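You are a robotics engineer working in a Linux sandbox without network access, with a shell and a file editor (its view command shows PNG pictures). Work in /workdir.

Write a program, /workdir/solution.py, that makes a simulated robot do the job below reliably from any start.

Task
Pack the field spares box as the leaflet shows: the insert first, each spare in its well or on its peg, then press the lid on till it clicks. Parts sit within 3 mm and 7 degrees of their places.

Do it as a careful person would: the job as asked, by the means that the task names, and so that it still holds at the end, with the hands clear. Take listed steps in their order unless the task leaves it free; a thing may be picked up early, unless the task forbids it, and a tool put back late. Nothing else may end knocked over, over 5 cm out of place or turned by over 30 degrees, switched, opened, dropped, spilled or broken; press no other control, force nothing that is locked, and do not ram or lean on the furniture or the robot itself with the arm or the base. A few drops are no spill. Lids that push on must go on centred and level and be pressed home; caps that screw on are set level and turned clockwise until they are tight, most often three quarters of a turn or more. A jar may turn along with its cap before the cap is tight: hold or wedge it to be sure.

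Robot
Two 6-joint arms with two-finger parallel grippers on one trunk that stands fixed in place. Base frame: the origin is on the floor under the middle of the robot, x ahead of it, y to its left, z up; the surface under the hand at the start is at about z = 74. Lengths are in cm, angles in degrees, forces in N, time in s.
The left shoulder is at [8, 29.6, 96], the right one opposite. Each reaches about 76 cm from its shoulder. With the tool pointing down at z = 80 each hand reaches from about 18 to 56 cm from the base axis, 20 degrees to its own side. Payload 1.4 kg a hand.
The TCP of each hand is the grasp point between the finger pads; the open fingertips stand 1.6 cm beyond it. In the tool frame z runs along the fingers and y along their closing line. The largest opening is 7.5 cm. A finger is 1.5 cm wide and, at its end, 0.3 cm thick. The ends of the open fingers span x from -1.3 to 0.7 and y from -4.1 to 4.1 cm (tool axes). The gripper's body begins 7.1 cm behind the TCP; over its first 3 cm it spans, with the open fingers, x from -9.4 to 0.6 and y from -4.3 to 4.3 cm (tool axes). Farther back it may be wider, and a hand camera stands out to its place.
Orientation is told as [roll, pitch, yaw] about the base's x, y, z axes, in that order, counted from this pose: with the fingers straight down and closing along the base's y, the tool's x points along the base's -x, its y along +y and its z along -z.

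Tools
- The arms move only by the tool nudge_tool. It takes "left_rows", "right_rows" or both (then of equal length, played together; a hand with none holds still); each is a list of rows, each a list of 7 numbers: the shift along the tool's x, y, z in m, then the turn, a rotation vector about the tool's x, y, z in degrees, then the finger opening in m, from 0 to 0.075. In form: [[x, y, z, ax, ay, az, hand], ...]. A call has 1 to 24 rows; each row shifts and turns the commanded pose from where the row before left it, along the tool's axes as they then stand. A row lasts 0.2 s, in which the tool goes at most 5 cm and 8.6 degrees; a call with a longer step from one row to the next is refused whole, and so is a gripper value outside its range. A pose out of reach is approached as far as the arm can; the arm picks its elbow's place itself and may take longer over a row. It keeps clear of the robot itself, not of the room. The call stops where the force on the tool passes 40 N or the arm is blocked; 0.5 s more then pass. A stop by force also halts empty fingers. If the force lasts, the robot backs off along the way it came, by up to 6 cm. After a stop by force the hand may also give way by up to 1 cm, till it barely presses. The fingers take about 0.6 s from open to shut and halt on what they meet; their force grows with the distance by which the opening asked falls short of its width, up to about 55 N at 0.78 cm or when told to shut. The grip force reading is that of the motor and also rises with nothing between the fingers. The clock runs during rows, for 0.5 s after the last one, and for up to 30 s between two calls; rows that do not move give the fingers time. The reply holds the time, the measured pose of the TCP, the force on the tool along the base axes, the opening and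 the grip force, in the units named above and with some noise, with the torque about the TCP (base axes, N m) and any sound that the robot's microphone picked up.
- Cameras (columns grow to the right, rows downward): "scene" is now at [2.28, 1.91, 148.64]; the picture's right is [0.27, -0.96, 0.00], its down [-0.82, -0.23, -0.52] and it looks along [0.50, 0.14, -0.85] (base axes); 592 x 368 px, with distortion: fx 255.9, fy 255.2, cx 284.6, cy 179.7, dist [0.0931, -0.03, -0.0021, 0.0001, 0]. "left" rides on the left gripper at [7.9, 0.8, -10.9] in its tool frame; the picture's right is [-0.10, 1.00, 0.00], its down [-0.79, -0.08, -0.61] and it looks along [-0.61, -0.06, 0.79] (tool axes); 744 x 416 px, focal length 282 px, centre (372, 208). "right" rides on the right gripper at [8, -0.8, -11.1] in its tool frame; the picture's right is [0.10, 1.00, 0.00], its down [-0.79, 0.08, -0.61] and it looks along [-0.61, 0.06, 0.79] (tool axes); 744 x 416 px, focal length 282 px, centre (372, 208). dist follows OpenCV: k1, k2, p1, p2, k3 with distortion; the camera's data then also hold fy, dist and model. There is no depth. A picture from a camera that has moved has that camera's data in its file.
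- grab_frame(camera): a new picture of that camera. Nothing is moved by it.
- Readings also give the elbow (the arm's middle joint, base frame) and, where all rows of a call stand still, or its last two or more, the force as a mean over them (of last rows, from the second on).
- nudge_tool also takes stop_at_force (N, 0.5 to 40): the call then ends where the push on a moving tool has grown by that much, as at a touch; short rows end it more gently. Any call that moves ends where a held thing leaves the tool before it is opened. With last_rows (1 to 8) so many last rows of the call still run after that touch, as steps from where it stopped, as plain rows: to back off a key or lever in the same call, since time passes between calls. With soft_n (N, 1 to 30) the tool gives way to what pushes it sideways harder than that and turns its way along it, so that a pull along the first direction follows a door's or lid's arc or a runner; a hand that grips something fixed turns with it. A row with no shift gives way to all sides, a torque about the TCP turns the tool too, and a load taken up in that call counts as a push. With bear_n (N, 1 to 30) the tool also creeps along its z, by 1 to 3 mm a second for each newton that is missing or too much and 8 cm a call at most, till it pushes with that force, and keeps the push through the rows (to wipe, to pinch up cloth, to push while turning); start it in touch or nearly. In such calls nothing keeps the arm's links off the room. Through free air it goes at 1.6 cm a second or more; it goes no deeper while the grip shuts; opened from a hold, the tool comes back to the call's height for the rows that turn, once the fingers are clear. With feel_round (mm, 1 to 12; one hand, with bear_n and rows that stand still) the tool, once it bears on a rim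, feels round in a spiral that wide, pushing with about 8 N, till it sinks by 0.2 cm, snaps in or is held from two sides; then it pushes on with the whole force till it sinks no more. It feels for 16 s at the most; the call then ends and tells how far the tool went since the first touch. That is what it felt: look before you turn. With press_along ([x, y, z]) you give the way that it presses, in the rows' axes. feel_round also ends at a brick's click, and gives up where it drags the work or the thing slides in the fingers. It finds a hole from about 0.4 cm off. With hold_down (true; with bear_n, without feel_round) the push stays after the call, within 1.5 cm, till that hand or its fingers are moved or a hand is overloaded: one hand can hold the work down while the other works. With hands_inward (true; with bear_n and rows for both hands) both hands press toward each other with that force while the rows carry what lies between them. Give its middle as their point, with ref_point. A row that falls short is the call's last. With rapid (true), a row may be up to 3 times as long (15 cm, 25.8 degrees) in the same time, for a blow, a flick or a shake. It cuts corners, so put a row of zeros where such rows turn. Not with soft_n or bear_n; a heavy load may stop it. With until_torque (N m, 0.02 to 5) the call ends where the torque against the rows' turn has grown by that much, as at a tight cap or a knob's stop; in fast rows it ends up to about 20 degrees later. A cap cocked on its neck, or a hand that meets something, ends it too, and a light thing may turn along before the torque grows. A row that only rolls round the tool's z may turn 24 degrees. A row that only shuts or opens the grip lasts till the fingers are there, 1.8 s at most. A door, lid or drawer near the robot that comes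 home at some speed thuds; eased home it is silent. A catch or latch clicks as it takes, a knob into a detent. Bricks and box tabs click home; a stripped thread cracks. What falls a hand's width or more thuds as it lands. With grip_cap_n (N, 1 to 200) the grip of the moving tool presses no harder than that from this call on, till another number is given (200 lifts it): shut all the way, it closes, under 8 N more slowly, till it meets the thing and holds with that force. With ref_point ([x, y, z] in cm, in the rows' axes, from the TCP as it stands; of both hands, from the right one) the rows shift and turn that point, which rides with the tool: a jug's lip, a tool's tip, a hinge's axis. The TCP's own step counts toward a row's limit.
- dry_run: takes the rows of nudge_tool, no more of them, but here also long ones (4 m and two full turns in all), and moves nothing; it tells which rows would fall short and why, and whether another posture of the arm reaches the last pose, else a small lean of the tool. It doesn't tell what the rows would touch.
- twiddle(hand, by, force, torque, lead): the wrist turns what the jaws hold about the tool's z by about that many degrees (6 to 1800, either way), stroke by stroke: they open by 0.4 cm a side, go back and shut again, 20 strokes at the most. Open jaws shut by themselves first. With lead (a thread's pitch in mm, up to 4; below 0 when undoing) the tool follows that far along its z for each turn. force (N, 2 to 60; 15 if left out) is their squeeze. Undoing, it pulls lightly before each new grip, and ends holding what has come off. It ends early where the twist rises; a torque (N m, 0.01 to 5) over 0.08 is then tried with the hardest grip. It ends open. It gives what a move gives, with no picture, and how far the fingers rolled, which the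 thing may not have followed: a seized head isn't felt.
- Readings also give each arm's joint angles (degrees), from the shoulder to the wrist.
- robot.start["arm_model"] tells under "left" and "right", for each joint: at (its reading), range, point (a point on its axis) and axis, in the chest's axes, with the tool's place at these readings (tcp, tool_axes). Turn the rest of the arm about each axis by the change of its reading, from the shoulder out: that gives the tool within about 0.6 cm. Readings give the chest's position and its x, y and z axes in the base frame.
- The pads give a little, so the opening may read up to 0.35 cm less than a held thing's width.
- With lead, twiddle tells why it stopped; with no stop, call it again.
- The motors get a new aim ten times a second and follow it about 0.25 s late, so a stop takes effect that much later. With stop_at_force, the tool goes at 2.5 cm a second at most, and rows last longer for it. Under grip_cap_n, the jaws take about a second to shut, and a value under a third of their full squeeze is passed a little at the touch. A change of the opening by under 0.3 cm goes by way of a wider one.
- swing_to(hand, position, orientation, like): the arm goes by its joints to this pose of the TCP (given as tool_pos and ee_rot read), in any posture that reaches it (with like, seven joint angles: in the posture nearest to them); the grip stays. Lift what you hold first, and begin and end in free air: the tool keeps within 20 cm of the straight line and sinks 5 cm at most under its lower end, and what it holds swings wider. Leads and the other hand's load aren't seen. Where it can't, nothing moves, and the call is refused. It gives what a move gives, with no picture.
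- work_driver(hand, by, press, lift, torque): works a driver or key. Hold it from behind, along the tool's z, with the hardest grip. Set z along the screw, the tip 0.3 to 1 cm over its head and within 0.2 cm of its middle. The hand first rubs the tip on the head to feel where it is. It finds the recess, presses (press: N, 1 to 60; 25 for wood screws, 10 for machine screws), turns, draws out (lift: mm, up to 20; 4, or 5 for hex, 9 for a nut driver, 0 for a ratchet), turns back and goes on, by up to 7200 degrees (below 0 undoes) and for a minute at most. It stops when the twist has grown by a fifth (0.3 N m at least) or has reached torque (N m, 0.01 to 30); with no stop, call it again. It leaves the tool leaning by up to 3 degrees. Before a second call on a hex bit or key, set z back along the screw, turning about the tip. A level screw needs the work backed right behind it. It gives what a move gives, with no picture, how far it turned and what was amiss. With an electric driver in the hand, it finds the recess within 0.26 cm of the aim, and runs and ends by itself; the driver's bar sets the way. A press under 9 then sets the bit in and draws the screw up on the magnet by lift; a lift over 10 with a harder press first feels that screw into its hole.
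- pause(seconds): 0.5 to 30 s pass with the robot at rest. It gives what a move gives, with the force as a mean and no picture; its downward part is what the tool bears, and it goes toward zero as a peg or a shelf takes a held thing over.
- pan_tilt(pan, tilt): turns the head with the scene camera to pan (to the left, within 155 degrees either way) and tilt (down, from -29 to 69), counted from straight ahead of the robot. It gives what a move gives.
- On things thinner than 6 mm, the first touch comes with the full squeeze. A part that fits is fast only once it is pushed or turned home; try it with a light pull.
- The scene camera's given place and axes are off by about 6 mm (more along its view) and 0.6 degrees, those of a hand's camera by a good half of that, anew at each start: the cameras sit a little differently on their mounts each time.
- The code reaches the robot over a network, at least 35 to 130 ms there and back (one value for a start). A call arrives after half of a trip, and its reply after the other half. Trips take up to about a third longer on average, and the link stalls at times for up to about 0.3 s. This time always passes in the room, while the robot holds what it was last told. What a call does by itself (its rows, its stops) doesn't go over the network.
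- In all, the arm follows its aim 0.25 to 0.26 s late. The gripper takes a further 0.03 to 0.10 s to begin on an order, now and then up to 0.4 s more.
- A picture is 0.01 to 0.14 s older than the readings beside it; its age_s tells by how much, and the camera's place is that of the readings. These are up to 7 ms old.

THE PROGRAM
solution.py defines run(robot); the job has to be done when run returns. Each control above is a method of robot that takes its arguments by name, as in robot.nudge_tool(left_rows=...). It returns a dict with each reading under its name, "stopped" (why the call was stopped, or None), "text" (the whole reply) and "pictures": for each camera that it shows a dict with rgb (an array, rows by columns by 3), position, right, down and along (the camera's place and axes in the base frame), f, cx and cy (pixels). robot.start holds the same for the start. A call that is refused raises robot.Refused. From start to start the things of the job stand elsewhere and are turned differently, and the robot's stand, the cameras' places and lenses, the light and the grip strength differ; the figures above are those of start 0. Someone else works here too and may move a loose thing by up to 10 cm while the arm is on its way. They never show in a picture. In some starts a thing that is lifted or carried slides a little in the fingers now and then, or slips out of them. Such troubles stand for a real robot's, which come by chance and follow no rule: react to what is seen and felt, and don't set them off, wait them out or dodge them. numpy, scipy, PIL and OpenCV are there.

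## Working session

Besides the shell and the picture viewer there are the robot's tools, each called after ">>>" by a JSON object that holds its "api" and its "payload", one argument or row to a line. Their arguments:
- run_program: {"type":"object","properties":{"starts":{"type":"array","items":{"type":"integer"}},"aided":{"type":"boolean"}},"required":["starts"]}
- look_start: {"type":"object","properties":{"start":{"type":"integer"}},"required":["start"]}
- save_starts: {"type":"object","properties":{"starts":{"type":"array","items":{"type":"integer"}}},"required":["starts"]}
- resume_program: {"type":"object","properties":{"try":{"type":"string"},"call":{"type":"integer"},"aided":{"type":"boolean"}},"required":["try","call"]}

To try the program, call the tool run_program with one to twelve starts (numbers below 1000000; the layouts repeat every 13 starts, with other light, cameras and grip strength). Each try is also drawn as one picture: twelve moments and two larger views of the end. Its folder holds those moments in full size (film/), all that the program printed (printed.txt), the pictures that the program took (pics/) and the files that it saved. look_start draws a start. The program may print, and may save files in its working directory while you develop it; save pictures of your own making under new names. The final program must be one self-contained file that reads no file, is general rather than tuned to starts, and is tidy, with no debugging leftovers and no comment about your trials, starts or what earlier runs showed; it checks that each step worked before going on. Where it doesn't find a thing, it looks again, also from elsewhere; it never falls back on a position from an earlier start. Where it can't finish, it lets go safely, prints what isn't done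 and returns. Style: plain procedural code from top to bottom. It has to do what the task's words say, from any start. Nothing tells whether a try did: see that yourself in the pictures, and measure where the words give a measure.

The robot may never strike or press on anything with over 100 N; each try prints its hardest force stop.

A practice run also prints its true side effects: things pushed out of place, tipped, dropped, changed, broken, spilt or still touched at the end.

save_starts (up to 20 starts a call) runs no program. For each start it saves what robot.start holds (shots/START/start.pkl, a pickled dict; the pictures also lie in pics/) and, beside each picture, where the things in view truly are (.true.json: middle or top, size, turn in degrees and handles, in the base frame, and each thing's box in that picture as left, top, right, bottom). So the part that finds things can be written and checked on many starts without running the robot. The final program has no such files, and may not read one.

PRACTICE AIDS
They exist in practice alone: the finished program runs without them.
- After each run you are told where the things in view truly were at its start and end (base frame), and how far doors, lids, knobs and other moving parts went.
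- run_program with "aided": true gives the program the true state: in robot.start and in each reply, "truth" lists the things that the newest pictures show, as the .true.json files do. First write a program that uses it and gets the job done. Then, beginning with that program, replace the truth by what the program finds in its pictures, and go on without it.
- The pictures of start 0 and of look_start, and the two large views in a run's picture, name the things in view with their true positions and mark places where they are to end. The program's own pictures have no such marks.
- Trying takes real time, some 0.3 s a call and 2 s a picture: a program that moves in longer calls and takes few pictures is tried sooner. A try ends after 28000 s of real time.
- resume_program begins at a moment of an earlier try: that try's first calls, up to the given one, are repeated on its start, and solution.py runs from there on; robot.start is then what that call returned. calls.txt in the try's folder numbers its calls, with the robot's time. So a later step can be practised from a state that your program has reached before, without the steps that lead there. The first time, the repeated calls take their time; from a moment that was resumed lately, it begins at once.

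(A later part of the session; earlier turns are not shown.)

>>> {"api": "run_program", "payload": {
  "starts": [1,9],
  "aided": true
}}

```text
start 1: the program ran to its end; ended at 1589 s after 1128 calls; force stops 0; side effects: none; picture: runs/024_start1/film.png
truly, at the start (base frame, cm): field spares box middle [54.1, 15.2, 76.9], turned 177.0 degrees; moulded insert middle [51.0, 44.5, 76.4], turned -90.0 degrees; starter cord reel middle [45.6, 26.3, 75.5], turned 80.0 degrees; fuel filter middle [38.9, 26.3, 75.8], turned 1.0 degrees; fuel filter middle [41.9, -15.3, 75.8], turned -98.0 degrees; mixing oil shot middle [53.3, -23.3, 76.0], turned -173.0 degrees; gear grease pot middle [62.9, -10.3, 76.0], turned 8.0 degrees; fuel primer middle [54.1, -9.2, 75.9], turned -64.0 degrees; rim sprocket middle [40.6, 1.8, 74.6], turned 12.0 degrees; long cover nut middle [33.6, -5.4, 74.8], turned 55.0 degrees; long cover nut middle [70.6, 2.7, 74.8], turned -105.0 degrees; spares box lid middle [64.9, 44.5, 75.7], turned -90.0 degrees; orange t-shirt middle [53.1, 67.4, 77.6], its own corners (two of the hem, then the upper outer ends) [[45.3, 72.0, 74.6], [62.2, 72.7, 74.7], [58.3, 68.7, 74.6], [50.5, 66.8, 74.5]], the middle of its top edge [62.0, 63.9, 75.7], 18% lying open; lid tray middle [58.0, 44.5, 74.6], turned -90.0 degrees
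truly, at the end (base frame, cm): field spares box middle [54.3, 15.0, 76.9], turned 177.0 degrees; spares box lid middle [54.3, 15.0, 80.6], turned 177.0 degrees; orange t-shirt middle [53.1, 67.4, 77.6], its own corners (two of the hem, then the upper outer ends) [[45.3, 72.0, 74.6], [62.2, 72.7, 74.7], [58.3, 68.7, 74.6], [50.5, 66.8, 74.5]], the middle of its top edge [62.0, 63.9, 75.7], 18% lying open; lid tray middle [58.0, 44.5, 74.6], turned -90.0 degrees
54.78 14.76 79.19]
[1043 1494s] look left lef:80/0 lid:98/4
[1052 1503s] look left lef:80/0 lid:89/5
[1055 1506s] look left lef:80/0 lid:99/9
[1063 1513s] grasp [ 0.31  0.84 -0.22  0.1  -0.28 -0.1 ] true [64.9, 44.5] z74.4 yaw-90.0 tilt0 | est [65.22 44.28 74.35] yaw90.4 tilt0.0
[1064 1514s] gripped 5.92 6.0 53.6
[1067 1518s] look left lid:99/1
[1067 1518s] lifted [ 0.   -0.61 -0.29  0.34 -0.15 -0.09] true [64.2, 44.4] z81.9 yaw-90.0 tilt2 | est [64.66 44.12 82.13] yaw90.2 tilt1.6
[1067 1518s] CHECKPOINT held
[1070 1524s] look left lid:89/1 nut:100/1 nut:99/0
[1072 1527s] look left lid:89/0
[1075 1531s] look left box:90/2 lid:99/0
[1081 1537s] inched miss 1.48 [ 1.79 -1.45  3.38  0.07 -0.   -0.1 ] lag [ 0.1  -1.02 -0.66  0.05 -0.17  0.19] 
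[1082 1537s] look left box:90/4 lid:99/0
[1082 1537s] lined miss 0.96 [ 1.87 -0.85  3.72  0.08  0.05 -0.09] lag [ 0.13 -0.99 -0.69 -0.01 -0.08  0.21] 
[1088 1542s] inched miss 0.40 [ 1.13 -0.37  2.65  0.18  0.16 -0.07] lag [ 0.22 -1.03 -0.52  0.08 -0.2   0.2 ] 
[1089 1542s] look left box:90/1 lid:99/0
[1089 1542s] lined miss 0.72 [ 0.57 -0.71  2.94  0.1   0.26 -0.09] lag [ 0.21 -0.95 -0.55 -0.02 -0.09  0.21] 
[1089 1542s] CHECKPOINT hover
[1098 1550s] dipped miss 1.28 [-0.36  0.19 -4.4   0.33  0.86 -0.05] lag [ 0.25  2.64 -0.32  0.08 -0.27  0.21] F [-6.8, 0.7, 2.7] 
[1102 1554s] look left lef:90/0 lid:109/3
[1102 1554s] rests [-0.11  0.21  1.04 -0.11 -0.04 -0.04] true [54.3, 15.0] z79.3 yaw177.0 tilt0 | est [54.7  14.91 79.3 ] yaw-3.1 tilt0.2
[1102 1554s] CHECKPOINT done
[1105 1560s] look left lef:70/0 lid:108/5
[1108 1563s] look left lef:70/0 lid:108/5
[1116 1571s] press 6 [-1.4, 0.9, 4.4] [ 0.07 -0.09 -0.41] [ 0.11  1.89  0.72  1.76  0.39 -0.07]
[1117 1572s] press 9 [-2.0, 0.2, 4.8] [ 0.07 -0.14 -0.43] [-0.09  2.96  1.28  2.42  0.38 -0.19]
[1118 1573s] press 12 [0.5, 0.4, 8.5] [ 0.1  -0.14 -0.42] [-0.    4.02  1.95  3.07  0.64 -0.19]
[1119 1574s] press 15 [-0.4, 0.0, 11.9] [ 0.13 -0.07 -0.45] [ 0.09  5.04  2.53  3.76  0.83 -0.25]
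[1120 1576s] press 18 [-1.3, 0.0, 14.4] [ 0.05 -0.1  -0.45] [-0.08  6.16  3.11  4.23  0.91 -0.32]
[1121 1577s] press 21 [0.7, 0.2, 17.3] [ 0.06 -0.14 -0.46] [-0.03  7.16  3.74  5.04  1.16 -0.37]
[1122 1577s] TEXT None ['heard: snap']
[1122 1578s] press 24 [0.4, 0.2, 20.7] [ 0.04 -0.03 -0.57] [ 0.09  8.09  4.39  5.6   1.25 -0.32]
[1123 1579s] press 27 [-1.6, -0.3, 23.0] [ 0.    0.07 -0.64] [ 0.07  9.24  4.87  6.15  1.37 -0.4 ]
[1126 1582s] look left lef:70/0 lid:108/6
The lid has clicked home.

start 9: the program ran to its end; ended at 1282 s after 988 calls; force stops 0; side effects: none; picture: runs/024_start9/film.png
truly, at the start (base frame, cm): field spares box middle [50.0, 14.4, 76.9], turned 4.0 degrees; moulded insert middle [50.1, 42.9, 76.4], turned -94.0 degrees; starter cord reel middle [54.7, 0.3, 75.9], turned 130.0 degrees; fuel filter middle [51.9, 25.5, 75.8], turned 87.0 degrees; fuel filter middle [69.8, -21.7, 75.8], turned -59.0 degrees; mixing oil shot middle [69.6, -2.8, 76.0], turned -20.0 degrees; gear grease pot middle [49.0, -8.5, 76.0], turned 32.0 degrees; fuel primer middle [46.3, -23.4, 75.1], turned -139.0 degrees; rim sprocket middle [24.4, -13.2, 74.6], turned -35.0 degrees; long cover nut middle [37.6, 4.1, 74.8], turned -93.0 degrees; long cover nut middle [71.6, -8.0, 74.8], turned 110.0 degrees; spares box lid middle [64.0, 42.1, 75.7], turned -94.0 degrees; lid tray middle [57.1, 42.5, 74.6], turned -94.0 degrees; picking tray middle [54.5, -7.5, 74.6], turned -90.0 degrees
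truly, at the end (base frame, cm): field spares box middle [50.2, 14.7, 76.9], turned 5.0 degrees; spares box lid middle [50.2, 14.7, 80.6], turned -176.0 degrees; orange t-shirt middle [53.1, 67.4, 77.6], its own corners (two of the hem, then the upper outer ends) [[45.3, 72.0, 74.6], [62.2, 72.7, 74.7], [58.3, 68.7, 74.6], [50.5, 66.8, 74.5]], the middle of its top edge [61.9, 64.0, 75.7], 18% lying open; lid tray middle [57.1, 42.5, 74.6], turned -94.0 degrees
est [48.2  10.52 75.88] yaw35.7 tilt0.3
[908 1188s] CHECKPOINT done
[911 1195s] look left lef:80/0 box:79/5 lid:109/10 ins:89/2 ree:87/0 pot:89/0 oil:79/0 fil:88/0 fil:88/0 pri:83/0 spr:99/2 nut:89/1 nut:89/1
[911 1195s] ===== lid left 36 90 cost 5.0 open 7.5 [64.39 41.6  74.37] -> box [50.64 14.15 79.12]
[914 1199s] look left lef:80/0 lid:96/1
[917 1203s] look left lef:80/0 lid:96/11
[921 1206s] look left lef:80/0 lid:79/5
[931 1215s] grasp [ 0.46 -0.01  0.14  0.14 -0.25 -0.11] true [64.0, 42.1] z74.4 yaw-94.0 tilt0 | est [64.39 41.6  74.37] yaw86.7 tilt0.2
[932 1217s] gripped 5.93 6.0 58.8
[935 1220s] look left lid:97/2
[935 1220s] lifted [ 0.01 -1.58  1.4   0.21  0.02 -0.28] true [63.4, 41.9] z81.8 yaw-94.0 tilt2 | est [63.92 41.45 82.15] yaw86.4 tilt1.5
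[935 1220s] CHECKPOINT held
[938 1225s] look left lid:87/3 nut:90/1 nut:99/1
[940 1228s] look left lid:87/2 nut:100/4
[943 1232s] look left box:90/2 lid:97/1
[946 1235s] inched miss 0.70 [ 1.94 -0.83  4.43 -0.21 -0.03 -0.04] lag [ 0.26 -0.06 -0.2  -0.38 -0.66 -0.39] 
[947 1235s] look left box:100/1 lid:99/1
[947 1235s] lined miss 0.46 [ 1.88 -0.1   4.24 -0.16  0.03  0.02] lag [ 0.33 -0.04 -0.26 -0.42 -0.65 -0.33] 
[947 1235s] CHECKPOINT hover
[957 1244s] dipped miss 1.89 [ 0.59  0.52 -3.31 -0.06  0.59 -0.23] lag [ 0.39  2.82 -0.22 -0.23 -0.6   0.04] F [-2.8, 1.0, 4.1] 
[961 1247s] look left lef:90/0 lid:105/5
[961 1247s] rests [ 0.07  0.11  1.72 -0.15 -0.3  -0.01] true [50.2, 14.7] z79.3 yaw-176.0 tilt0 | est [50.68 14.22 79.3 ] yaw4.5 tilt0.1
[961 1247s] CHECKPOINT done
[964 1252s] look left lef:70/0 lid:94/6
[966 1254s] look left lef:70/0 lid:94/3
[976 1264s] press 6 [-1.1, 0.3, 4.8] [-0.31  0.   -0.41] [ 0.09  1.82  0.73 -0.1   0.16  0.15]
[977 1265s] press 9 [0.8, 0.5, 6.4] [-0.3  0.  -0.4] [ 0.06  2.8   1.24 -0.14  0.23  0.05]
[978 1266s] press 12 [-1.9, -0.6, 10.0] [-0.31  0.03 -0.42] [ 0.08  3.76  1.73 -0.22  0.27  0.1 ]
[979 1267s] press 15 [1.1, 0.2, 12.1] [-0.29  0.05 -0.47] [ 0.09  4.66  2.28 -0.2   0.33  0.09]
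[980 1269s] press 18 [2.7, 0.1, 16.0] [-0.29  0.06 -0.49] [ 0.06  5.69  2.78 -0.33  0.35  0.08]
[981 1270s] press 21 [0.6, -0.4, 17.1] [-0.34 -0.04 -0.5 ] [-0.1   6.65  3.32 -0.46  0.33  0.02]
[982 1270s] TEXT None ['heard: snap']
[982 1271s] press 24 [0.6, -0.6, 19.7] [-0.31  0.07 -0.6 ] [ 0.19  7.53  3.77 -0.38  0.42  0.07]
[983 1272s] press 27 [0.3, 0.5, 23.5] [-0.39 -0.01 -0.66] [-0.09  8.55  4.29 -0.62  0.41  0.08]
[986 1275s] look left lef:70/0 lid:92/3
The lid has clicked home.
```

```bash
cd /workdir && python3 tools/sum.py 024_start1 024_start9 2>&1 | cut -c1-200; grep -n "Setback\|gripped" runs/024_start*/printed.txt | cut -c1-150
```

```text
## 024_start1
  21 insert l16 c2.6 (52,44)>box w3.36 calls 55 L1 D1 
  76 pot r42 c6.6 (63,-11)>Non w3.49 calls 38  
 114 pot l-8 c1.9 (33,15)>ins w3.49 calls 80 L4 D1 
 194 oil r16 c6.8 (54,-24)>Non w2.46 calls 37  
 231 oil l24 c3.7 (33,5)>ins w2.48 calls 130 L4 D1 !! it did not stay where it was put
 361 reel l30 c7.2 (46,26)>ins w4.09 calls 79 L2 D1 
 440 primer r24 c5.9 (54,-10)>Non w2.08 calls 43  
 483 primer l8 c2.4 (28,16)>ins w2.08 calls 77 L2 D1 
 560 filter 1 l36 c6.3 (42,-16)>ins w1.41 calls 70 L2 D1 
 630 filter 2 l24 c6.4 (39,26)>ins w1.39 calls 69 L3 D1 
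 699 nut 1 l16 c4.9 (34,-6)>ins calls 28  !! it is not where it was | FOUNDnut 1 1.29
 727 nut 1 l8 c5.0 (27,-1)>ins calls 24  ["left hand out of reach, approached as far as the arm can: row 4 (row | !! a pose was out of reach
 751 nut 1 l0 c5.4 (27,-1)>ins w1.6 calls 102 L4 D1 
 853 nut 2 l55 c28.5 (71,2)>Non w1.78 calls 51  
 904 nut 2 l8 c3.4 (38,5)>ins w1.6 calls 68 L2 D1 
 972 sprocket l16 c4.5 (41,1)>ins w3.19 calls 68 L2 D1 
1040 lid l36 c6.8 (65,44)>box w5.92 calls 86 L2 D1 ['heard: snap'] | The lid has clicked home.
## 024_start9
  54 insert l8 c1.1 (51,42)>box w3.35 calls 67 L3 D1 
 121 pot l36 c6.4 (50,-9)>ins w3.49 calls 69 L4 D1 
 190 oil r55 c11.9 (70,-3)>Non w2.47 calls 66  
 256 oil l24 c2.2 (38,-5)>ins w2.47 calls 56 L2 D1 
 312 reel l30 c5.4 (55,-0)>ins w4.1 calls 43 L1 D1 
 355 primer r51 c5.4 (47,-23)>Non w1.7 calls 76  stopped in row 1 (right hand): the held thing left the tool | !! stopped in row 1 (right hand): the held thing left the tool; the commanded pose is now
 431 primer r-36 c7.9 (39,19)>Non w2.07 calls 43  
 474 primer l8 c0.7 (28,-5)>ins w2.07 calls 64 L4 D1 
 538 filter 1 l30 c7.3 (52,25)>ins w1.39 calls 75 L3 D1 
 613 filter 2 r57 c10.3 (70,-22)>Non w1.39 calls 48  
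 661 filter 2 l16 c5.4 (33,-5)>ins w1.38 calls 59 L1 D1 
 720 nut 1 r55 c27.4 (72,-9)>Non w1.79 calls 54  
 774 nut 1 l0 c3.7 (34,6)>ins w1.6 calls 52 L2 D1 
 826 nut 2 l0 c2.7 (38,3)>ins w1.6 calls 42 L1 D1 
 868 sprocket l0 c4.7 (25,-14)>ins w3.16 calls 43 L1 D1 
 911 lid l36 c5.0 (64,42)>box w5.93 calls 75 L1 D1 ['heard: snap'] | The lid has clicked home.
runs/024_start1/printed.txt:25:[31 80s] gripped 3.36 3.35 54.0
runs/024_start1/printed.txt:46:[91 154s] gripped 3.49 3.6 21.2
runs/024_start1/printed.txt:59:[133 212s] gripped 3.49 3.6 20.7
runs/024_start1/printed.txt:90:[209 297s] gripped 2.46 2.55 21.1
runs/024_start1/printed.txt:103:[250 356s] gripped 2.48 2.55 21.5
runs/024_start1/printed.txt:128:Setback with the oil: it did not stay where it was put
runs/024_start1/printed.txt:145:[374 726s] gripped 4.09 4.2 20.5
runs/024_start1/printed.txt:170:[461 821s] gripped 2.08 2.15 21.7
runs/024_start1/printed.txt:183:[509 884s] gripped 2.08 2.15 21.3
runs/024_start1/printed.txt:208:[583 960s] gripped 1.41 1.5 21.2
runs/024_start1/printed.txt:233:[645 1026s] gripped 1.39 1.5 20.9
runs/024_start1/printed.txt:259:Setback with the nut 1: it is not where it was
runs/024_start1/printed.txt:269:Setback with the nut 1: a pose was out of reach
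runs/024_start1/printed.txt:276:[770 1203s] gripped 1.6 1.75 26.7
runs/024_start1/printed.txt:307:[868 1304s] gripped 1.78 1.75 21.2
runs/024_start1/printed.txt:320:[920 1366s] gripped 1.6 1.75 20.9
runs/024_start1/printed.txt:345:[984 1431s] gripped 3.19 3.3 20.5
runs/024_start1/printed.txt:371:[1064 1514s] gripped 5.92 6.0 53.6
runs/024_start9/printed.txt:34:[74 192s] gripped 3.35 3.35 58.9
runs/024_start9/printed.txt:61:[133 254s] gripped 3.49 3.6 22.1
runs/024_start9/printed.txt:92:[224 350s] gripped 2.47 2.55 21.7
runs/024_start9/printed.txt:105:[269 415s] gripped 2.47 2.55 20.9
runs/024_start9/printed.txt:130:[323 472s] gripped 4.1 4.2 21.2
runs/024_start9/printed.txt:152:[386 543s] gripped 1.7 2.15 23.2
runs/024_start9/printed.txt:158:Setback with the primer: stopped in row 1 (right hand): the held thing left the tool; the commanded pose is now the me
runs/024_start9/printed.txt:167:[456 652s] gripped 2.07 2.15 21.7
runs/024_start9/printed.txt:180:[489 704s] gripped 2.07 2.15 21.1
runs/024_start9/printed.txt:211:[558 775s] gripped 1.39 1.5 21.6
runs/024_start9/printed.txt:239:[628 854s] gripped 1.39 1.5 22.6
runs/024_start9/printed.txt:252:[681 922s] gripped 1.38 1.5 21.2
runs/024_start9/printed.txt:274:[742 993s] gripped 1.79 1.75 22.7
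runs/024_start9/printed.txt:287:[790 1059s] gripped 1.6 1.75 21.9
runs/024_start9/printed.txt:312:[836 1109s] gripped 1.6 1.75 21.5
runs/024_start9/printed.txt:334:[877 1156s] gripped 3.16 3.3 20.2
runs/024_start9/printed.txt:357:[932 1217s] gripped 5.93 6.0 58.8
```

View /workdir/runs/024_start1/film.png

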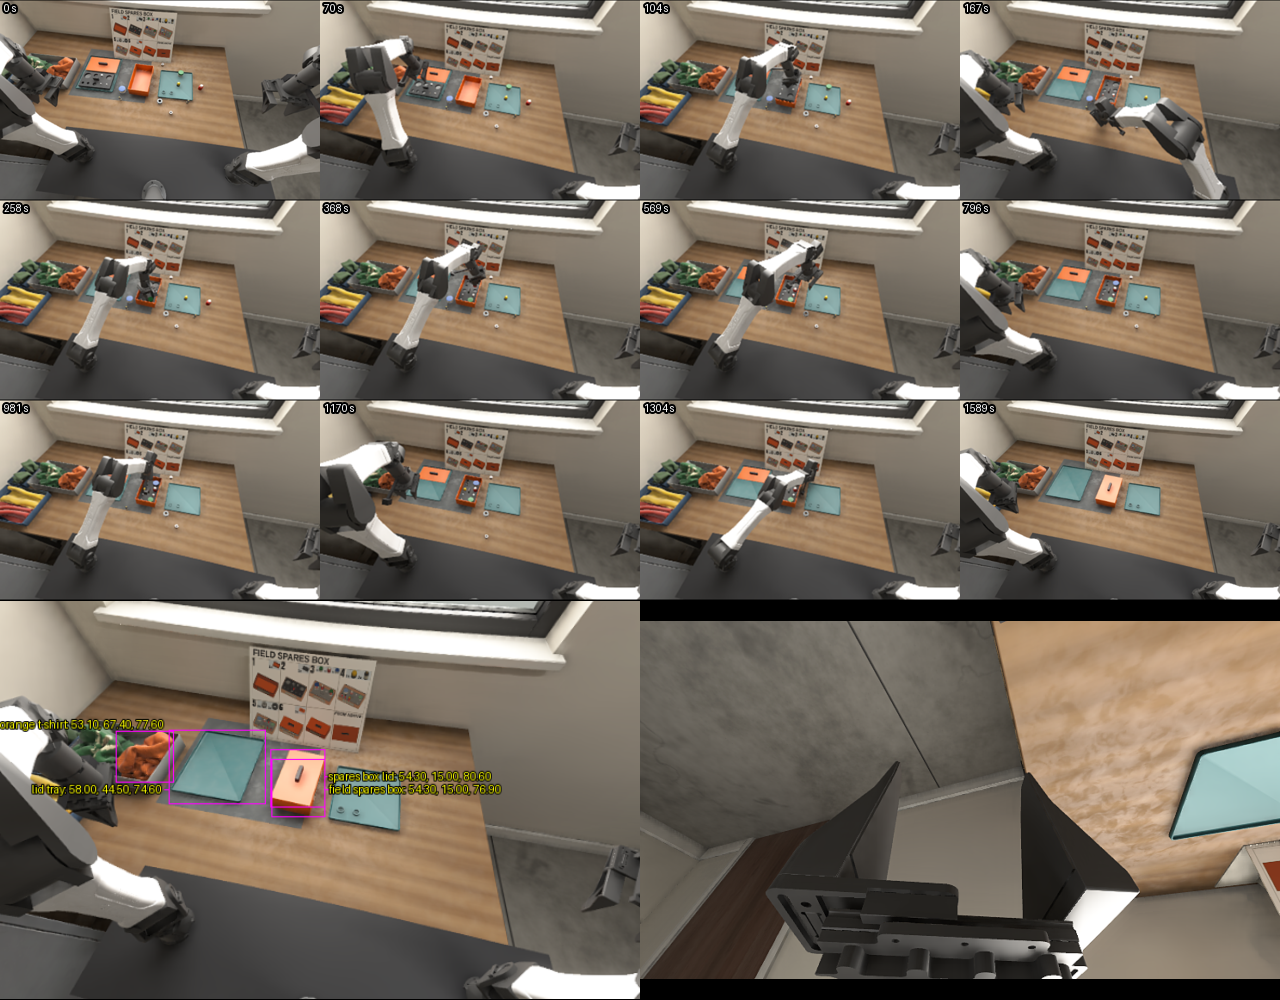

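```bash
cd /workdir && sed -n '112,140p;255,272p' runs/024_start1/printed.txt | cut -c1-260; echo; sed -n '1,28p;146,168p' runs/024_start9/printed.txt | cut -c1-260
```

```text
[285 391s] lined miss 1.69 [ 3.41 -0.98  4.91 -0.09 -0.41 -0.28] lag [ 0.29  0.64 -0.11  0.18 -0.38 -0.5 ] 
[290 396s] inched miss 1.57 [ 2.47 -1.54  3.8   0.01 -0.3  -0.38] lag [ 0.19  0.57 -0.1   0.21 -0.44 -0.5 ] 
[291 396s] look left box:89/4 ins:99/5 pot:89/1 oil:88/0 fil:68/1 nut:80/1
[291 396s] lined miss 1.24 [ 2.52 -1.12  4.07 -0.03 -0.26 -0.34] lag [ 0.21  0.63 -0.11  0.17 -0.35 -0.52] 
[300 405s] inched miss 0.85 [ 0.97 -1.12  2.57  0.12 -0.02 -0.45] lag [ 0.2  -0.24 -0.26  0.17 -0.42 -0.47] 
[301 405s] look left box:89/7 ins:99/2 pot:89/0 oil:88/0 fil:68/0 nut:80/0
[301 405s] lined miss 0.96 [ 1.07 -1.28  2.99  0.05  0.01 -0.42] lag [ 0.16 -0.17 -0.27  0.11 -0.33 -0.49] 
[307 410s] inched miss 1.45 [ 2.69 -1.56  4.7   0.03 -0.27 -0.42] lag [ 0.23 -0.17 -0.09  0.04 -0.39 -0.49] 
[308 410s] look left box:89/9 ins:99/2 pot:89/0 oil:88/0 fil:68/0 nut:80/1
[308 410s] lined miss 1.14 [ 2.34 -1.49  4.78  0.06 -0.19 -0.42] lag [ 0.18 -0.13 -0.11 -0.   -0.32 -0.5 ] 
[308 410s] CHECKPOINT hover
[313 415s] dipped miss 1.15 [-1.3  -0.16 -5.52  0.44  0.83 -0.46] lag [ 0.2   1.58 -0.16  0.07 -0.41 -0.45] F [-2.7, -0.7, -0.2] 
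[316 417s] look left box:99/2 ins:99/3 pot:89/3 oil:88/0 fil:68/1 nut:70/2
[316 417s] pushed  [ 0.47 -0.83 -0.14  0.27  0.69 -0.34] lag [ 0.07  1.98  0.26 -1.3   0.3   0.01] F [0.6, -0.1, 2.7] true [55.8, 11.6] z74.7 yaw-151.0 tilt1 | est [56.14 11.3  74.7 ] yaw26.3 tilt0.7
[321 423s] look left lef:70/1 box:99/3 ins:99/2 pot:89/4 oil?!:39/4 fil:78/2 pri:96/0 spr:109/4 nut:89/0 nut:89/0
[321 423s] rests [ 0.    0.   -0.    0.    0.   -0.14] true [55.6, 11.5] z74.7 yaw-149.0 tilt13 | est [56.27 11.3  74.72] yaw26.8 tilt0.0
Setback with the oil: it did not stay where it was put
[331 438s] look scene box:89/2 lid:97/1 ins:66/2 ree:99/1 pot:69/0 fil:66/1 fil:57/0 pri:46/1 spr:87/1 nut:49/0 nut:59/0
[334 448s] look left lef:80/0 box:109/5 lid:99/0 ins:89/3 pot:99/5 fil:89/8 pri:97/1 spr:109/13 nut:79/0
[337 478s] look left lef:90/0 box:109/4 ins:89/17 pri:97/1 nut:69/1
[340 510s] look left lef:80/0 box:99/11 lid:109/1 ins:89/1 ree:99/1 pot:97/2 fil:78/0 spr:109/1 nut:99/1 nut:79/0
[343 540s] look left lef:80/0 box:99/6 lid:109/0 ins:89/0 pot:88/3 pri:97/1 spr:109/0
[346 570s] look left lef:90/0 box:109/6 ins:79/13 fil:79/0 pri:97/0
[349 599s] look left lef:90/0 box:89/2 lid:98/1 ins:89/2 ree:89/0 fil:68/7 fil:89/1 nut:89/4
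[352 622s] look left lef:80/0 box:109/2 lid:108/0 ins:79/2 ree:99/1 pot:99/1 fil:89/0 pri:97/0 spr:109/0 nut:69/0
[355 647s] look left lef:80/0 box:109/2 lid:109/3 ins:99/10 nut:79/0
[358 675s] look left lef:80/0 box:109/3 ins:59/12 pri:98/18 nut:77/0
[361 708s] look left lef:80/0 box:99/3 ins:99/3 pot:99/4 fil:78/0 pri:97/0 spr:109/0 nut:99/1
[361 708s] ===== reel left 30 0 cost 7.2 open 6.4 [45.96 26.01 73.98] -> insert [61.53 11.88 74.71]
[699 1078s] CHECKPOINT done
[699 1078s] ===== nut 1 left 16 0 cost 4.9 open 4.0 [33.94 -5.84 73.98] -> insert [50.94 18.33 75.91]
[702 1084s] look left lef:80/0 spr:99/1 nut:99/1
[704 1086s] look left lef:80/0 spr:109/3 nut?!:12/1
Setback with the nut 1: it is not where it was
[717 1107s] look scene box:89/2 lid:97/2 ins:66/2 ree:89/1 pot:79/0 oil:47/0 fil:58/0 fil?!:47/0 pri:46/0 spr:87/1 nut:59/0
[721 1118s] look right rig:80/0 box:89/6 ins:67/11 spr:88/5
[724 1122s] look right rig:90/0 box:89/1 fil:55/0 fil:55/0 spr:99/1 nut?!:52/0
[727 1128s] look right rig:90/0 box:79/1 spr:88/2
[727 1128s] FOUND nut 1 1.29 true [26.6, -0.6] z74.0 yaw29.0 tilt0 | est [26.98 -1.03 74.  ] yaw28.3 tilt0.0
[727 1128s] ===== nut 1 left 8 0 cost 5.0 open 4.0 [26.98 -1.03 74.  ] -> insert [50.95 18.34 75.91]
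[734 1149s] look left lef:80/0 box:99/2 ins:89/14 ree:89/6 oil:78/2 fil:89/0 fil:79/1 pri:84/1 spr:99/3 nut:99/0
[736 1152s] look left lef:80/0 box:109/1 oil:57/4 spr:99/2 nut:99/2
[737 1152s] TEXT None ["left hand out of reach, approached as far as the arm can: row 4 (row 4: the arm would meet the robot's body; short by 0.3 cm and 0.0 degrees)"]
Setback with the nut 1: a pose was out of reach
[751 1174s] look scene box:89/2 lid:97/3 ins:58/3 ree:79/1 pot:69/0 oil?!:47/1 fil:48/0 fil?!:47/0 pri:46/0 spr:77/1 nut:59/0 nut:59/0
[751 1174s] ===== nut 1 left 0 0 cost 5.4 open 4.0 [26.97 -1.   74.  ] -> insert [50.93 18.34 75.9 ]
[755 1187s] look left lef:80/0 box:99/1 ins:89/13 ree:99/7 oil:78/0 fil:79/0 fil:89/0 pri:75/0 spr:99/1 nut:89/0

[8 12s] look scene 
[8 12s] FOUND insert 1.29 true [50.1, 42.9] z74.4 yaw-94.0 tilt0 | est [51.13 42.46 74.4 ] yaw-93.9 tilt0.0
[8 12s] FOUND box 1.22 true [50.0, 14.4] z74.0 yaw4.0 tilt0 | est [50.8 13.8 74. ] yaw4.4 tilt0.0
[8 12s] FOUND lid 1.19 true [64.0, 42.1] z74.4 yaw-94.0 tilt0 | est [65.05 41.28 74.4 ] yaw86.2 tilt0.0
[8 12s] FOUND picking tray 1.26 est [55.07 -7.78 74.01] yaw-90.5 tilt0.0
[12 33s] look right rig:80/4 box:99/7 ins:89/5
[12 33s] FOUND pot 1.40 true [49.0, -8.5] z74.4 yaw32.0 tilt0 | est [49.9  -9.09 74.39] yaw-1.0 tilt0.0
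[12 33s] FOUND reel 1.27 true [54.7, 0.3] z74.4 yaw130.0 tilt0 | est [55.63 -0.33 74.4 ] yaw3.2 tilt0.0
[15 46s] look right rig:80/1 box:89/1 lid:99/3 ins:99/1 ree:99/3 pot:99/0
[15 46s] FOUND nut 1 1.35 true [71.6, -8.0] z74.0 yaw110.0 tilt0 | est [72.84 -8.61 74.  ] yaw47.5 tilt0.0
[15 46s] FOUND oil 1.26 true [69.6, -2.8] z74.0 yaw-20.0 tilt0 | est [70.76 -3.42 74.  ] yaw2.2 tilt0.0
[20 63s] look left lef:80/2 box:89/8 lid:109/4 ree:99/1 pot:99/1
[20 63s] FOUND filter 1 1.23 true [51.9, 25.5] z74.0 yaw87.0 tilt0 | est [52.83 25.19 74.01] yaw2.7 tilt0.0
[20 63s] FOUND filter 2 1.11 true [69.8, -21.7] z74.0 yaw-59.0 tilt0 | est [ 70.91 -22.04  74.  ] yaw-6.8 tilt0.0
[23 72s] look left lef:80/0 box:57/3 lid:99/19 ins:89/6 ree:78/8 oil:78/0 nut:79/0
[23 72s] FOUND sprocket 1.38 true [24.4, -13.2] z74.0 yaw-35.0 tilt0 | est [ 25.38 -13.8   73.99] yaw3.3 tilt0.0
[23 72s] FOUND nut 2 1.36 true [37.6, 4.1] z74.0 yaw-93.0 tilt0 | est [38.52  3.64 74.  ] yaw28.6 tilt0.0
[26 80s] look left lef:90/0 box:77/2 ins:99/5 fil:78/0 spr:99/1
[29 89s] look left lef:80/0 box:79/5 lid:95/1 ins:99/7 ree:99/19 oil:78/0 fil:79/2 fil:79/4 nut:89/0
[32 96s] look left lef:80/1 box:89/1 lid:98/15 ree:99/12 oil:88/2 fil:79/6 nut:89/2
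[35 104s] look left lef:90/0 box:89/2 ree:99/22 pot:99/3 oil:89/9 fil:79/0 nut:89/2
[38 108s] look left lef:90/0 box:75/15 ree:78/9 oil:88/3 fil:79/16 fil:79/1 spr:109/20 nut:89/0 nut:89/1
[41 117s] look left lef:80/0 box:66/5 pot:99/2 fil:89/1 nut:79/0
[48 138s] look right rig:90/1 box:99/2 fil:89/1 spr:109/6 nut:83/2
[51 148s] look right rig:90/0 box:89/1 lid:98/3 ins:89/3 pot:109/10 oil:88/0 fil:78/0 spr:99/12 nut:79/0 nut:80/1
[54 160s] look right rig:90/0 box:99/1 ree:99/13 pot:99/4 fil:89/1
[54 160s] FOUND primer 1.24 true [46.3, -23.4] z73.6 yaw-139.0 tilt97 | est [ 46.95 -22.59  75.1 ] yaw0.0 tilt93.5
[54 160s] CHECKPOINT surveyed
[355 504s] CHECKPOINT done
[355 504s] ===== primer right 51 0 cost 5.4 open 4.3 [ 46.87 -22.63  75.19] -> None [33. 10. 74.]
[360 518s] look right rig:80/0 fil:89/1 pri:87/3 spr:99/2 nut:99/2
[363 522s] look right rig:80/0 fil:99/4 pri:89/1 nut:99/1
[375 532s] look right rig:80/0 pri:88/8
[385 541s] grasp [ 5.07  6.34 -8.66 -0.18  1.74  2.27] true [46.3, -23.4] z73.6 yaw-139.0 tilt97 | est [ 46.86 -22.62  75.19] yaw2.2 tilt94.0
[386 543s] gripped 1.7 2.15 23.2
[390 548s] look right fil:99/2 pri:67/4 spr:99/2 nut:99/1
[390 548s] lifted [ -2.9  -12.89  -3.37  -7.22   0.25   1.09] true [44.9, -22.5] z82.8 yaw-11.0 tilt91 | est [ 44.95 -21.7   84.38] yaw1.0 tilt90.0
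[390 548s] CHECKPOINT held
[394 558s] look right box:89/3 lid:99/1 ins:79/6 pri:45/0 nut:109/13
[412 575s] TEXT stopped in row 1 (right hand): the held thing left the tool; the commanded pose is now the measured one ['stopped in row 1 (right hand): the held thing left the tool; the commanded pose is now the measured one']
Setback with the primer: stopped in row 1 (right hand): the held thing left the tool; the commanded pose is now the measured one
[427 597s] look scene box:89/1 lid:87/12 ins:79/5 ree:97/0 pot:79/0 oil:67/0 fil:58/0 fil:77/0 spr:99/0 nut:59/0 nut:69/0
[431 608s] look left lef:80/0 box:89/4 lid:98/4 ins:69/13 fil:89/4 spr:99/13 nut:89/1
[431 608s] FOUND primer 1.24 true [37.3, 18.6] z73.5 yaw144.0 tilt90 | est [38.52 19.14 75.11] yaw-38.7 tilt85.8
[431 608s] ===== primer right -36 0 cost 7.9 open 3.1 [38.52 19.14 75.11] -> None [28. -5. 74.]
[438 634s] look right rig:70/0 box:88/4 lid:99/3 ins:89/1 ree:64/19 oil:69/9 pri:77/5
[443 639s] look right rig:70/0 box:98/1 pri:74/4
[446 642s] look right rig:70/1 box:95/6 pri:82/8
[455 650s] grasp [-0.59 -0.17  0.21  0.46 -0.51  0.4 ] true [37.3, 18.6] z73.5 yaw144.0 tilt90 | est [38.37 18.87 75.08] yaw-38.3 tilt87.7
[456 652s] gripped 2.07 2.15 21.7
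[459 655s] look right box:99/12 lid:89/1 ins:49/3 ree:83/5 oil:78/5 pri:94/5
```

```bash
cd /workdir && cat tools/ov.py; cat src/d_vision.py
```

```text
# ov.py run,n ... : overlays in a 2-column sheet
exec(open('/workdir/tools/devlib.py').read())
ims=[]; S=float(os.environ.get('S',1.25))
for a in sys.argv[1:]:
    run,n=a.split(','); d=load(run,int(n)); shot=digest(d['camera'],d['picture'])
    im=draw(shot,{k:f for k,f in shot['fits'].items() if not k.endswith('tray')},2)
    im=cv2.resize(im,(int(744*S),int(416*S)),interpolation=cv2.INTER_AREA); cv2.putText(im,a,(5,18),0,.55,(0,255,255),1); ims.append(im)
    print(a,' '.join(f"{k}:{shot['status'].get(k,'-')[0]} e{f['edge_match']:.2f} c{f['colour_match']:.1f} s{f['surprise']:.0f} d{f['distinct']} sh{f['share']:.2f};" for k,f in shot['fits'].items() if f and not k.endswith('tray')))
if len(ims)%2: ims.append(ims[0]*0)
cv2.imwrite('view/a.png',np.vstack([np.hstack(ims[i:i+2]) for i in range(0,len(ims),2)]))
# ---------------------------------------------------------------- fitting models to a picture

GAMMA = 2.3


def colour_maps(image):
    """For each colour, how well every pixel has it (0 to 1). Glare bleaches green and blue, and turns orange yellow."""
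    hue, saturation, value = cv2.split(cv2.cvtColor(np.clip(image / 255, 0, 1), cv2.COLOR_RGB2HSV))
    maps = [np.zeros_like(hue)]
    for middle, half, dullest, richest, darkest, brightest in COLOURS:
        outside = [(np.abs((hue - middle + 180) % 360 - 180) - half) / (0.6 * half),
                   (dullest - saturation) / (0.3 * dullest + 0.05), (saturation - richest) / 0.15,
                   (darkest - value) / 0.15, (value - brightest) / 0.2]
        maps.append(np.clip(1 - np.max(outside, axis=0), 0, 1))
    glare = 0.6 * ((value > 0.75) & (saturation < 0.2))
    for colour in (GREEN, BLUE):
        maps[colour] = np.maximum(maps[colour], glare)
    maps[ORANGE] = np.maximum(maps[ORANGE], 0.7 * ((value > 0.92) & (hue < 62) & (saturation > 0.08)))
    return [colour_map.astype(np.float32) for colour_map in maps]


def prepare(camera, picture):
    """Undistorts a picture and maps its edges (as doubled angles, at three blurs) and its colours."""
    lens = np.array([[picture['f'], 0, picture['cx'] - 0.5],
                     [0, picture.get('fy', picture['f']), picture['cy'] - 0.5], [0, 0, 1]])
    rgb = np.asarray(picture['rgb'], np.float32)
    if 'dist' in picture:
        maps = cv2.initUndistortRectifyMap(lens, np.array(picture['dist'], float), None, lens, rgb.shape[1::-1], cv2.CV_32F)
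        rgb = cv2.remap(rgb, *maps, cv2.INTER_CUBIC, borderMode=cv2.BORDER_REPLICATE)
    image = cv2.GaussianBlur(rgb, (0, 0), 0.6)
    dx, dy = cv2.Scharr(image, -1, 1, 0) / 32, cv2.Scharr(image, -1, 0, 1) / 32
    xx, yy, xy = (dx * dx).sum(2), (dy * dy).sum(2), (dx * dy).sum(2)
    faint = np.hypot(1.5 * np.sqrt(np.median(xx + yy)), 0.04 * image.mean(2)).astype(np.float32)
    edges = np.dstack([xx - yy, 2 * xy]) / (xx + yy + faint ** 2 + 0.1)[..., None]
    return dict(camera=camera + ' camera', image=image, faint=faint, focal=np.diag(lens)[:2], centre=lens[:2, 2],
                edges=[edges] + [cv2.GaussianBlur(edges, (0, 0), blur) for blur in (1.2, 2.5)],
                colours=colour_maps(image), light=cv2.GaussianBlur((rgb.clip(0) / 255) ** GAMMA, (0, 0), 0.6))


def project(shot, points):
    return points[..., :2] / np.maximum(points[..., 2:], 0.1) * shot['focal'] + shot['centre']


def sample(image, pixels, method=cv2.INTER_LINEAR):
    """Values at an array (rows by columns by 2) of pixel positions; zero outside the picture."""
    return cv2.remap(image, pixels.astype(np.float32), None, method)


def in_picture(shot, points, border=3):
    pixels = project(shot, points)
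    last = np.array(shot['image'].shape[1::-1]) - 1
    return (points[..., 2] > 2) & (pixels > border).all(-1) & (pixels < last - border).all(-1)


def blocked(model, eye, points, grow):
    """Which points lie in or behind a model's solids, seen from eye (all in the model's axes)."""
    rays = points - eye
    nearest = np.clip(rays @ (model['middle'] - eye) / (rays * rays).sum(1), 0, 1)
    near = np.linalg.norm(eye + nearest[:, None] * rays - model['middle'], axis=1) < model['radius'] + 0.3
    result = np.zeros(len(points), bool)
    if near.any():
        normals, offsets = model['planes'][..., :3], model['planes'][..., 3] - grow
        approach = np.tensordot(rays[near], normals, (1, 2)) + 1e-9
        meets = -(normals @ eye + offsets) / approach
        enters = np.where(approach < 0, meets, 0).max(2)
        result[near] = (enters < np.where(approach > 0, meets, 1).min(2).clip(max=1)).any(1)
    return result


def scenery(shot, without=()):
    """The models that may hide something, each with its pose in the camera's axes."""
    back = inverse(where(shot['camera']))
    return [(frame['model'], back @ where(name)) for name, frame in FRAMES.items()
            if 'model' in frame and name not in without and not is_lost(name)]


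def crease_points(creases, eye):
    """Where creases show from the eye, and which do. Close up, a rounded one is sharp only as an outline."""
    first, second, sight = creases[:, 6:9], creases[:, 9:], eye - creases[:, :3]
    facing_first, facing_second = (first * sight).sum(1, keepdims=True), (second * sight).sum(1, keepdims=True)
    radius = np.linalg.norm(first, axis=1, keepdims=True)
    outward = unit(np.abs(facing_second) * first + np.abs(facing_first) * second)
    sharp = (facing_first * facing_second <= 0)[:, 0] | (radius[:, 0] < 0.003 * np.linalg.norm(sight, axis=1))
    return creases[:, :3] - first - second + radius * outward, sharp


def shown_points(shot, model, pose, others, most):
    """A model's edge points and colour spots that show at this pose, and how many edge points could."""
    eye, skin = inverse(pose)[:3, 3], model['skin']
    sight = unit(eye - skin[:, :3])
    facing = (sight * skin[:, 3:6]).sum(1)
    limb = skin[:, 7] * (np.abs(facing) < 0.087 * np.linalg.norm(sight[:, :2], axis=1)) > 0
    places, sharp = crease_points(model['creases'], eye)
    edges = np.r_[np.c_[model['creases'][:, :6], places][sharp],
                  np.c_[skin[limb, :3], unit(np.cross(skin[limb, 3:6], sight[limb])), skin[limb, :3]]]
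    spots = skin[(facing > 0.35) & (skin[:, 6] != ANY)]
    edges, spots = edges[::len(edges) // (2 * most) + 1], spots[::len(spots) // (most // 4) + 1]
    points = np.r_[edges[:, :3], spots[:, :3]]
    bare = ~blocked(model, eye, points, -0.01)
    seen = carry(pose, points)
    shown = bare & in_picture(shot, seen)
    for other, other_pose in others:
        if shown.any():
            camera = inverse(other_pose)
            shown[shown] = ~blocked(other, camera[:3, 3], carry(camera, seen[shown]), 0.1)
    return edges[shown[:len(edges)]], spots[shown[len(edges):]], bare[:len(edges)].sum()


def outlook(shot, group, pose, others=(), most=400):
    """What a group of models, each with its pose in the group, shows at this pose (camera axes)."""
    placed = [(model, pose @ inside) for model, inside in group]
    points, directions, spots, colours, could = [], [], [], [], 0
    for k, (model, inside) in enumerate(group):
        edge, spot, bare = shown_points(shot, *placed[k], [*others, *placed[:k], *placed[k + 1:]], most)
        points.append(carry(inside, edge[:, 6:]))
        directions.append(edge[:, 3:6] @ inside[:3, :3].T)
        spots.append(carry(inside, spot[:, :3]))
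        colours.append(spot[:, 6].astype(int))
        could += bare
    points, directions = np.vstack(points), np.vstack(directions)
    pixels = project(shot, carry(pose, points))
    du, dv = unit(project(shot, carry(pose, points + 0.01 * directions)) - pixels).T
    return dict(points=points, pixels=pixels, normals=np.c_[dv, -du], doubled=np.c_[dv * dv - du * du, -2 * du * dv],
                spots=np.vstack(spots), colours=np.concatenate(colours), share=len(points) / max(1, could))


def pixel_slopes(shot, pose, points, normals):
    """How far each edge point moves across its edge, in pixels, for a small step of the model."""
    seen = carry(pose, points)
    across = normals * shot['focal'] / seen[:, 2:]
    push = np.c_[across, -(across * seen[:, :2]).sum(1) / seen[:, 2]] @ pose[:3, :3]
    return np.c_[push, np.cross(points, push)]


def edge_scores(shot, view, pose, steps, blur):
    """How well the model's edges lie on the picture's after each of these steps."""
    keep = slice(None, None, len(view['points']) // 100 + 1)
    points = view['points'][keep]
    moved = points + steps[:, None, :3] + np.cross(steps[:, None, 3:], points)
    return (sample(shot['edges'][blur], project(shot, carry(pose, moved))) * view['doubled'][keep]).sum(2).mean(1)


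def colour_scores(shot, view, pose, shifts):
    """How well the picture has the model's colours after each of these shifts."""
    total, weight = np.zeros(len(shifts)), 1e-9
    for colour in set(view['colours']):
        spots = view['spots'][view['colours'] == colour]
        pixels = project(shot, carry(pose, spots[::len(spots) // 16 + 1] + shifts[:, None]))
        worth = min(len(spots), 6) * (2 if colour < PALE else 1)
        total += worth * sample(shot['colours'][colour], pixels).mean(1)
        weight += worth
    return total / weight


def rough_step(shot, view, pose, cov):
    """The likeliest of many random steps of the model, narrowed down from coarse to fine."""
    slopes = pixel_slopes(shot, pose, view['points'], view['normals'])
    stiffness = slopes.T @ slopes / len(slopes)
    vagueness = np.sqrt(np.trace(stiffness @ cov))
    best, unlikely = np.zeros(6), np.linalg.inv(cov)
    for blur, width, count in ((2, np.inf, 5000), (2, 5, 1000), (1, 2, 500)):
        if vagueness > (6 if width == np.inf else width / 2):
            narrowed = np.linalg.inv(unlikely + stiffness / width ** 2)
            steps = np.r_[[best], best + STATE['random'].normal(size=(count, 6)) @ np.linalg.cholesky(narrowed).T]
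            scores = edge_scores(shot, view, pose, steps, blur) - 0.003 * ((steps @ unlikely) * steps).sum(1)
            best = steps[scores.argmax()]
    return best


def nearest_edges(shot, view, reach):
    """For each edge point, how far along its normal the picture's edge lies, and whether there is one.
    It is sought in linear light, where blur does not shift it toward the dark side."""
    offsets = np.arange(-reach - 1, reach + 1.01, 0.5)
    normals = view['normals']
    line = view['pixels'][:, None] + offsets[:, None] * normals[:, None]
    along = normals[:, None, ::-1] * [1, -1]
    profile = sum(sample(shot['light'], line + k * along, cv2.INTER_CUBIC) for k in (-0.8, 0, 0.8)) / 3
    profile *= 255 / GAMMA * profile.mean(1, keepdims=True).clip(0.002) ** (1 / GAMMA - 1)
    faint = sample(shot['faint'], line).mean(1, keepdims=True) + 0.3
    strength = np.linalg.norm(profile[:, 2:] - profile[:, :-2], axis=2) / faint
    before, here, after = strength[:, :-2], strength[:, 1:-1], strength[:, 2:]
    aligned = (sample(shot['edges'][0], line[:, 2:-2]) * view['doubled'][:, None]).sum(2)
    merit = (here >= before) & (here > after) & (aligned > 0.2)
    merit = merit * np.minimum(here, 4) * np.exp(-2 * (offsets[2:-2] / reach) ** 2)
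    pick = np.arange(len(merit)), merit.argmax(1)
    between_samples = (before - after)[pick] / np.minimum((before - 2 * here + after)[pick], -1e-6) / 4
    return offsets[2:-2][pick[1]] + between_samples.clip(-0.5, 0.5), merit[pick] > 0


def fit(shot, group, pose, cov, others):
    """Fits a group of models to the picture, from a pose (camera axes) known to within cov. None if too little shows."""
    cov = cov + np.eye(6) * 1e-9
    view = outlook(shot, group, pose, others)
    if len(view['points']) < 12:
        return None
    step = rough_step(shot, view, pose, cov)
    for reach in (4, 2.5, 1.5):
        now = pose @ as_pose(step)
        view = outlook(shot, group, now, others)
        if len(view['points']) < 12:
            return None
        gaps, found = nearest_edges(shot, view, reach)
        slopes = pixel_slopes(shot, now, view['points'], view['normals'])
        wanted = gaps + slopes @ step
        distinct = len(np.unique(view['pixels'] // 4, axis=0))
        worth = min(distinct, 40) / len(gaps) / 0.4 ** 2
        for _ in range(4):
            weights = worth * found / (1 + ((wanted - slopes @ step) / (0.3 * reach)) ** 2)
            information, pull = slopes.T @ (weights[:, None] * slopes), slopes.T @ (weights * wanted)
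            step = np.linalg.solve(cov @ information + np.eye(6), cov @ pull)
    misses = wanted - slopes @ step
    return dict(view, pose=pose @ as_pose(step), information=information, pull=pull, distinct=distinct,
                misses=misses, found=found, slopes=slopes, weights=weights, wanted=wanted, step=step,  # DEV
                surprise=step @ np.linalg.solve(cov, step), edge_match=np.mean(found / (1 + (misses / 0.8) ** 4)),
                colour_match=colour_scores(shot, view, now, np.zeros((1, 3)))[0])
```

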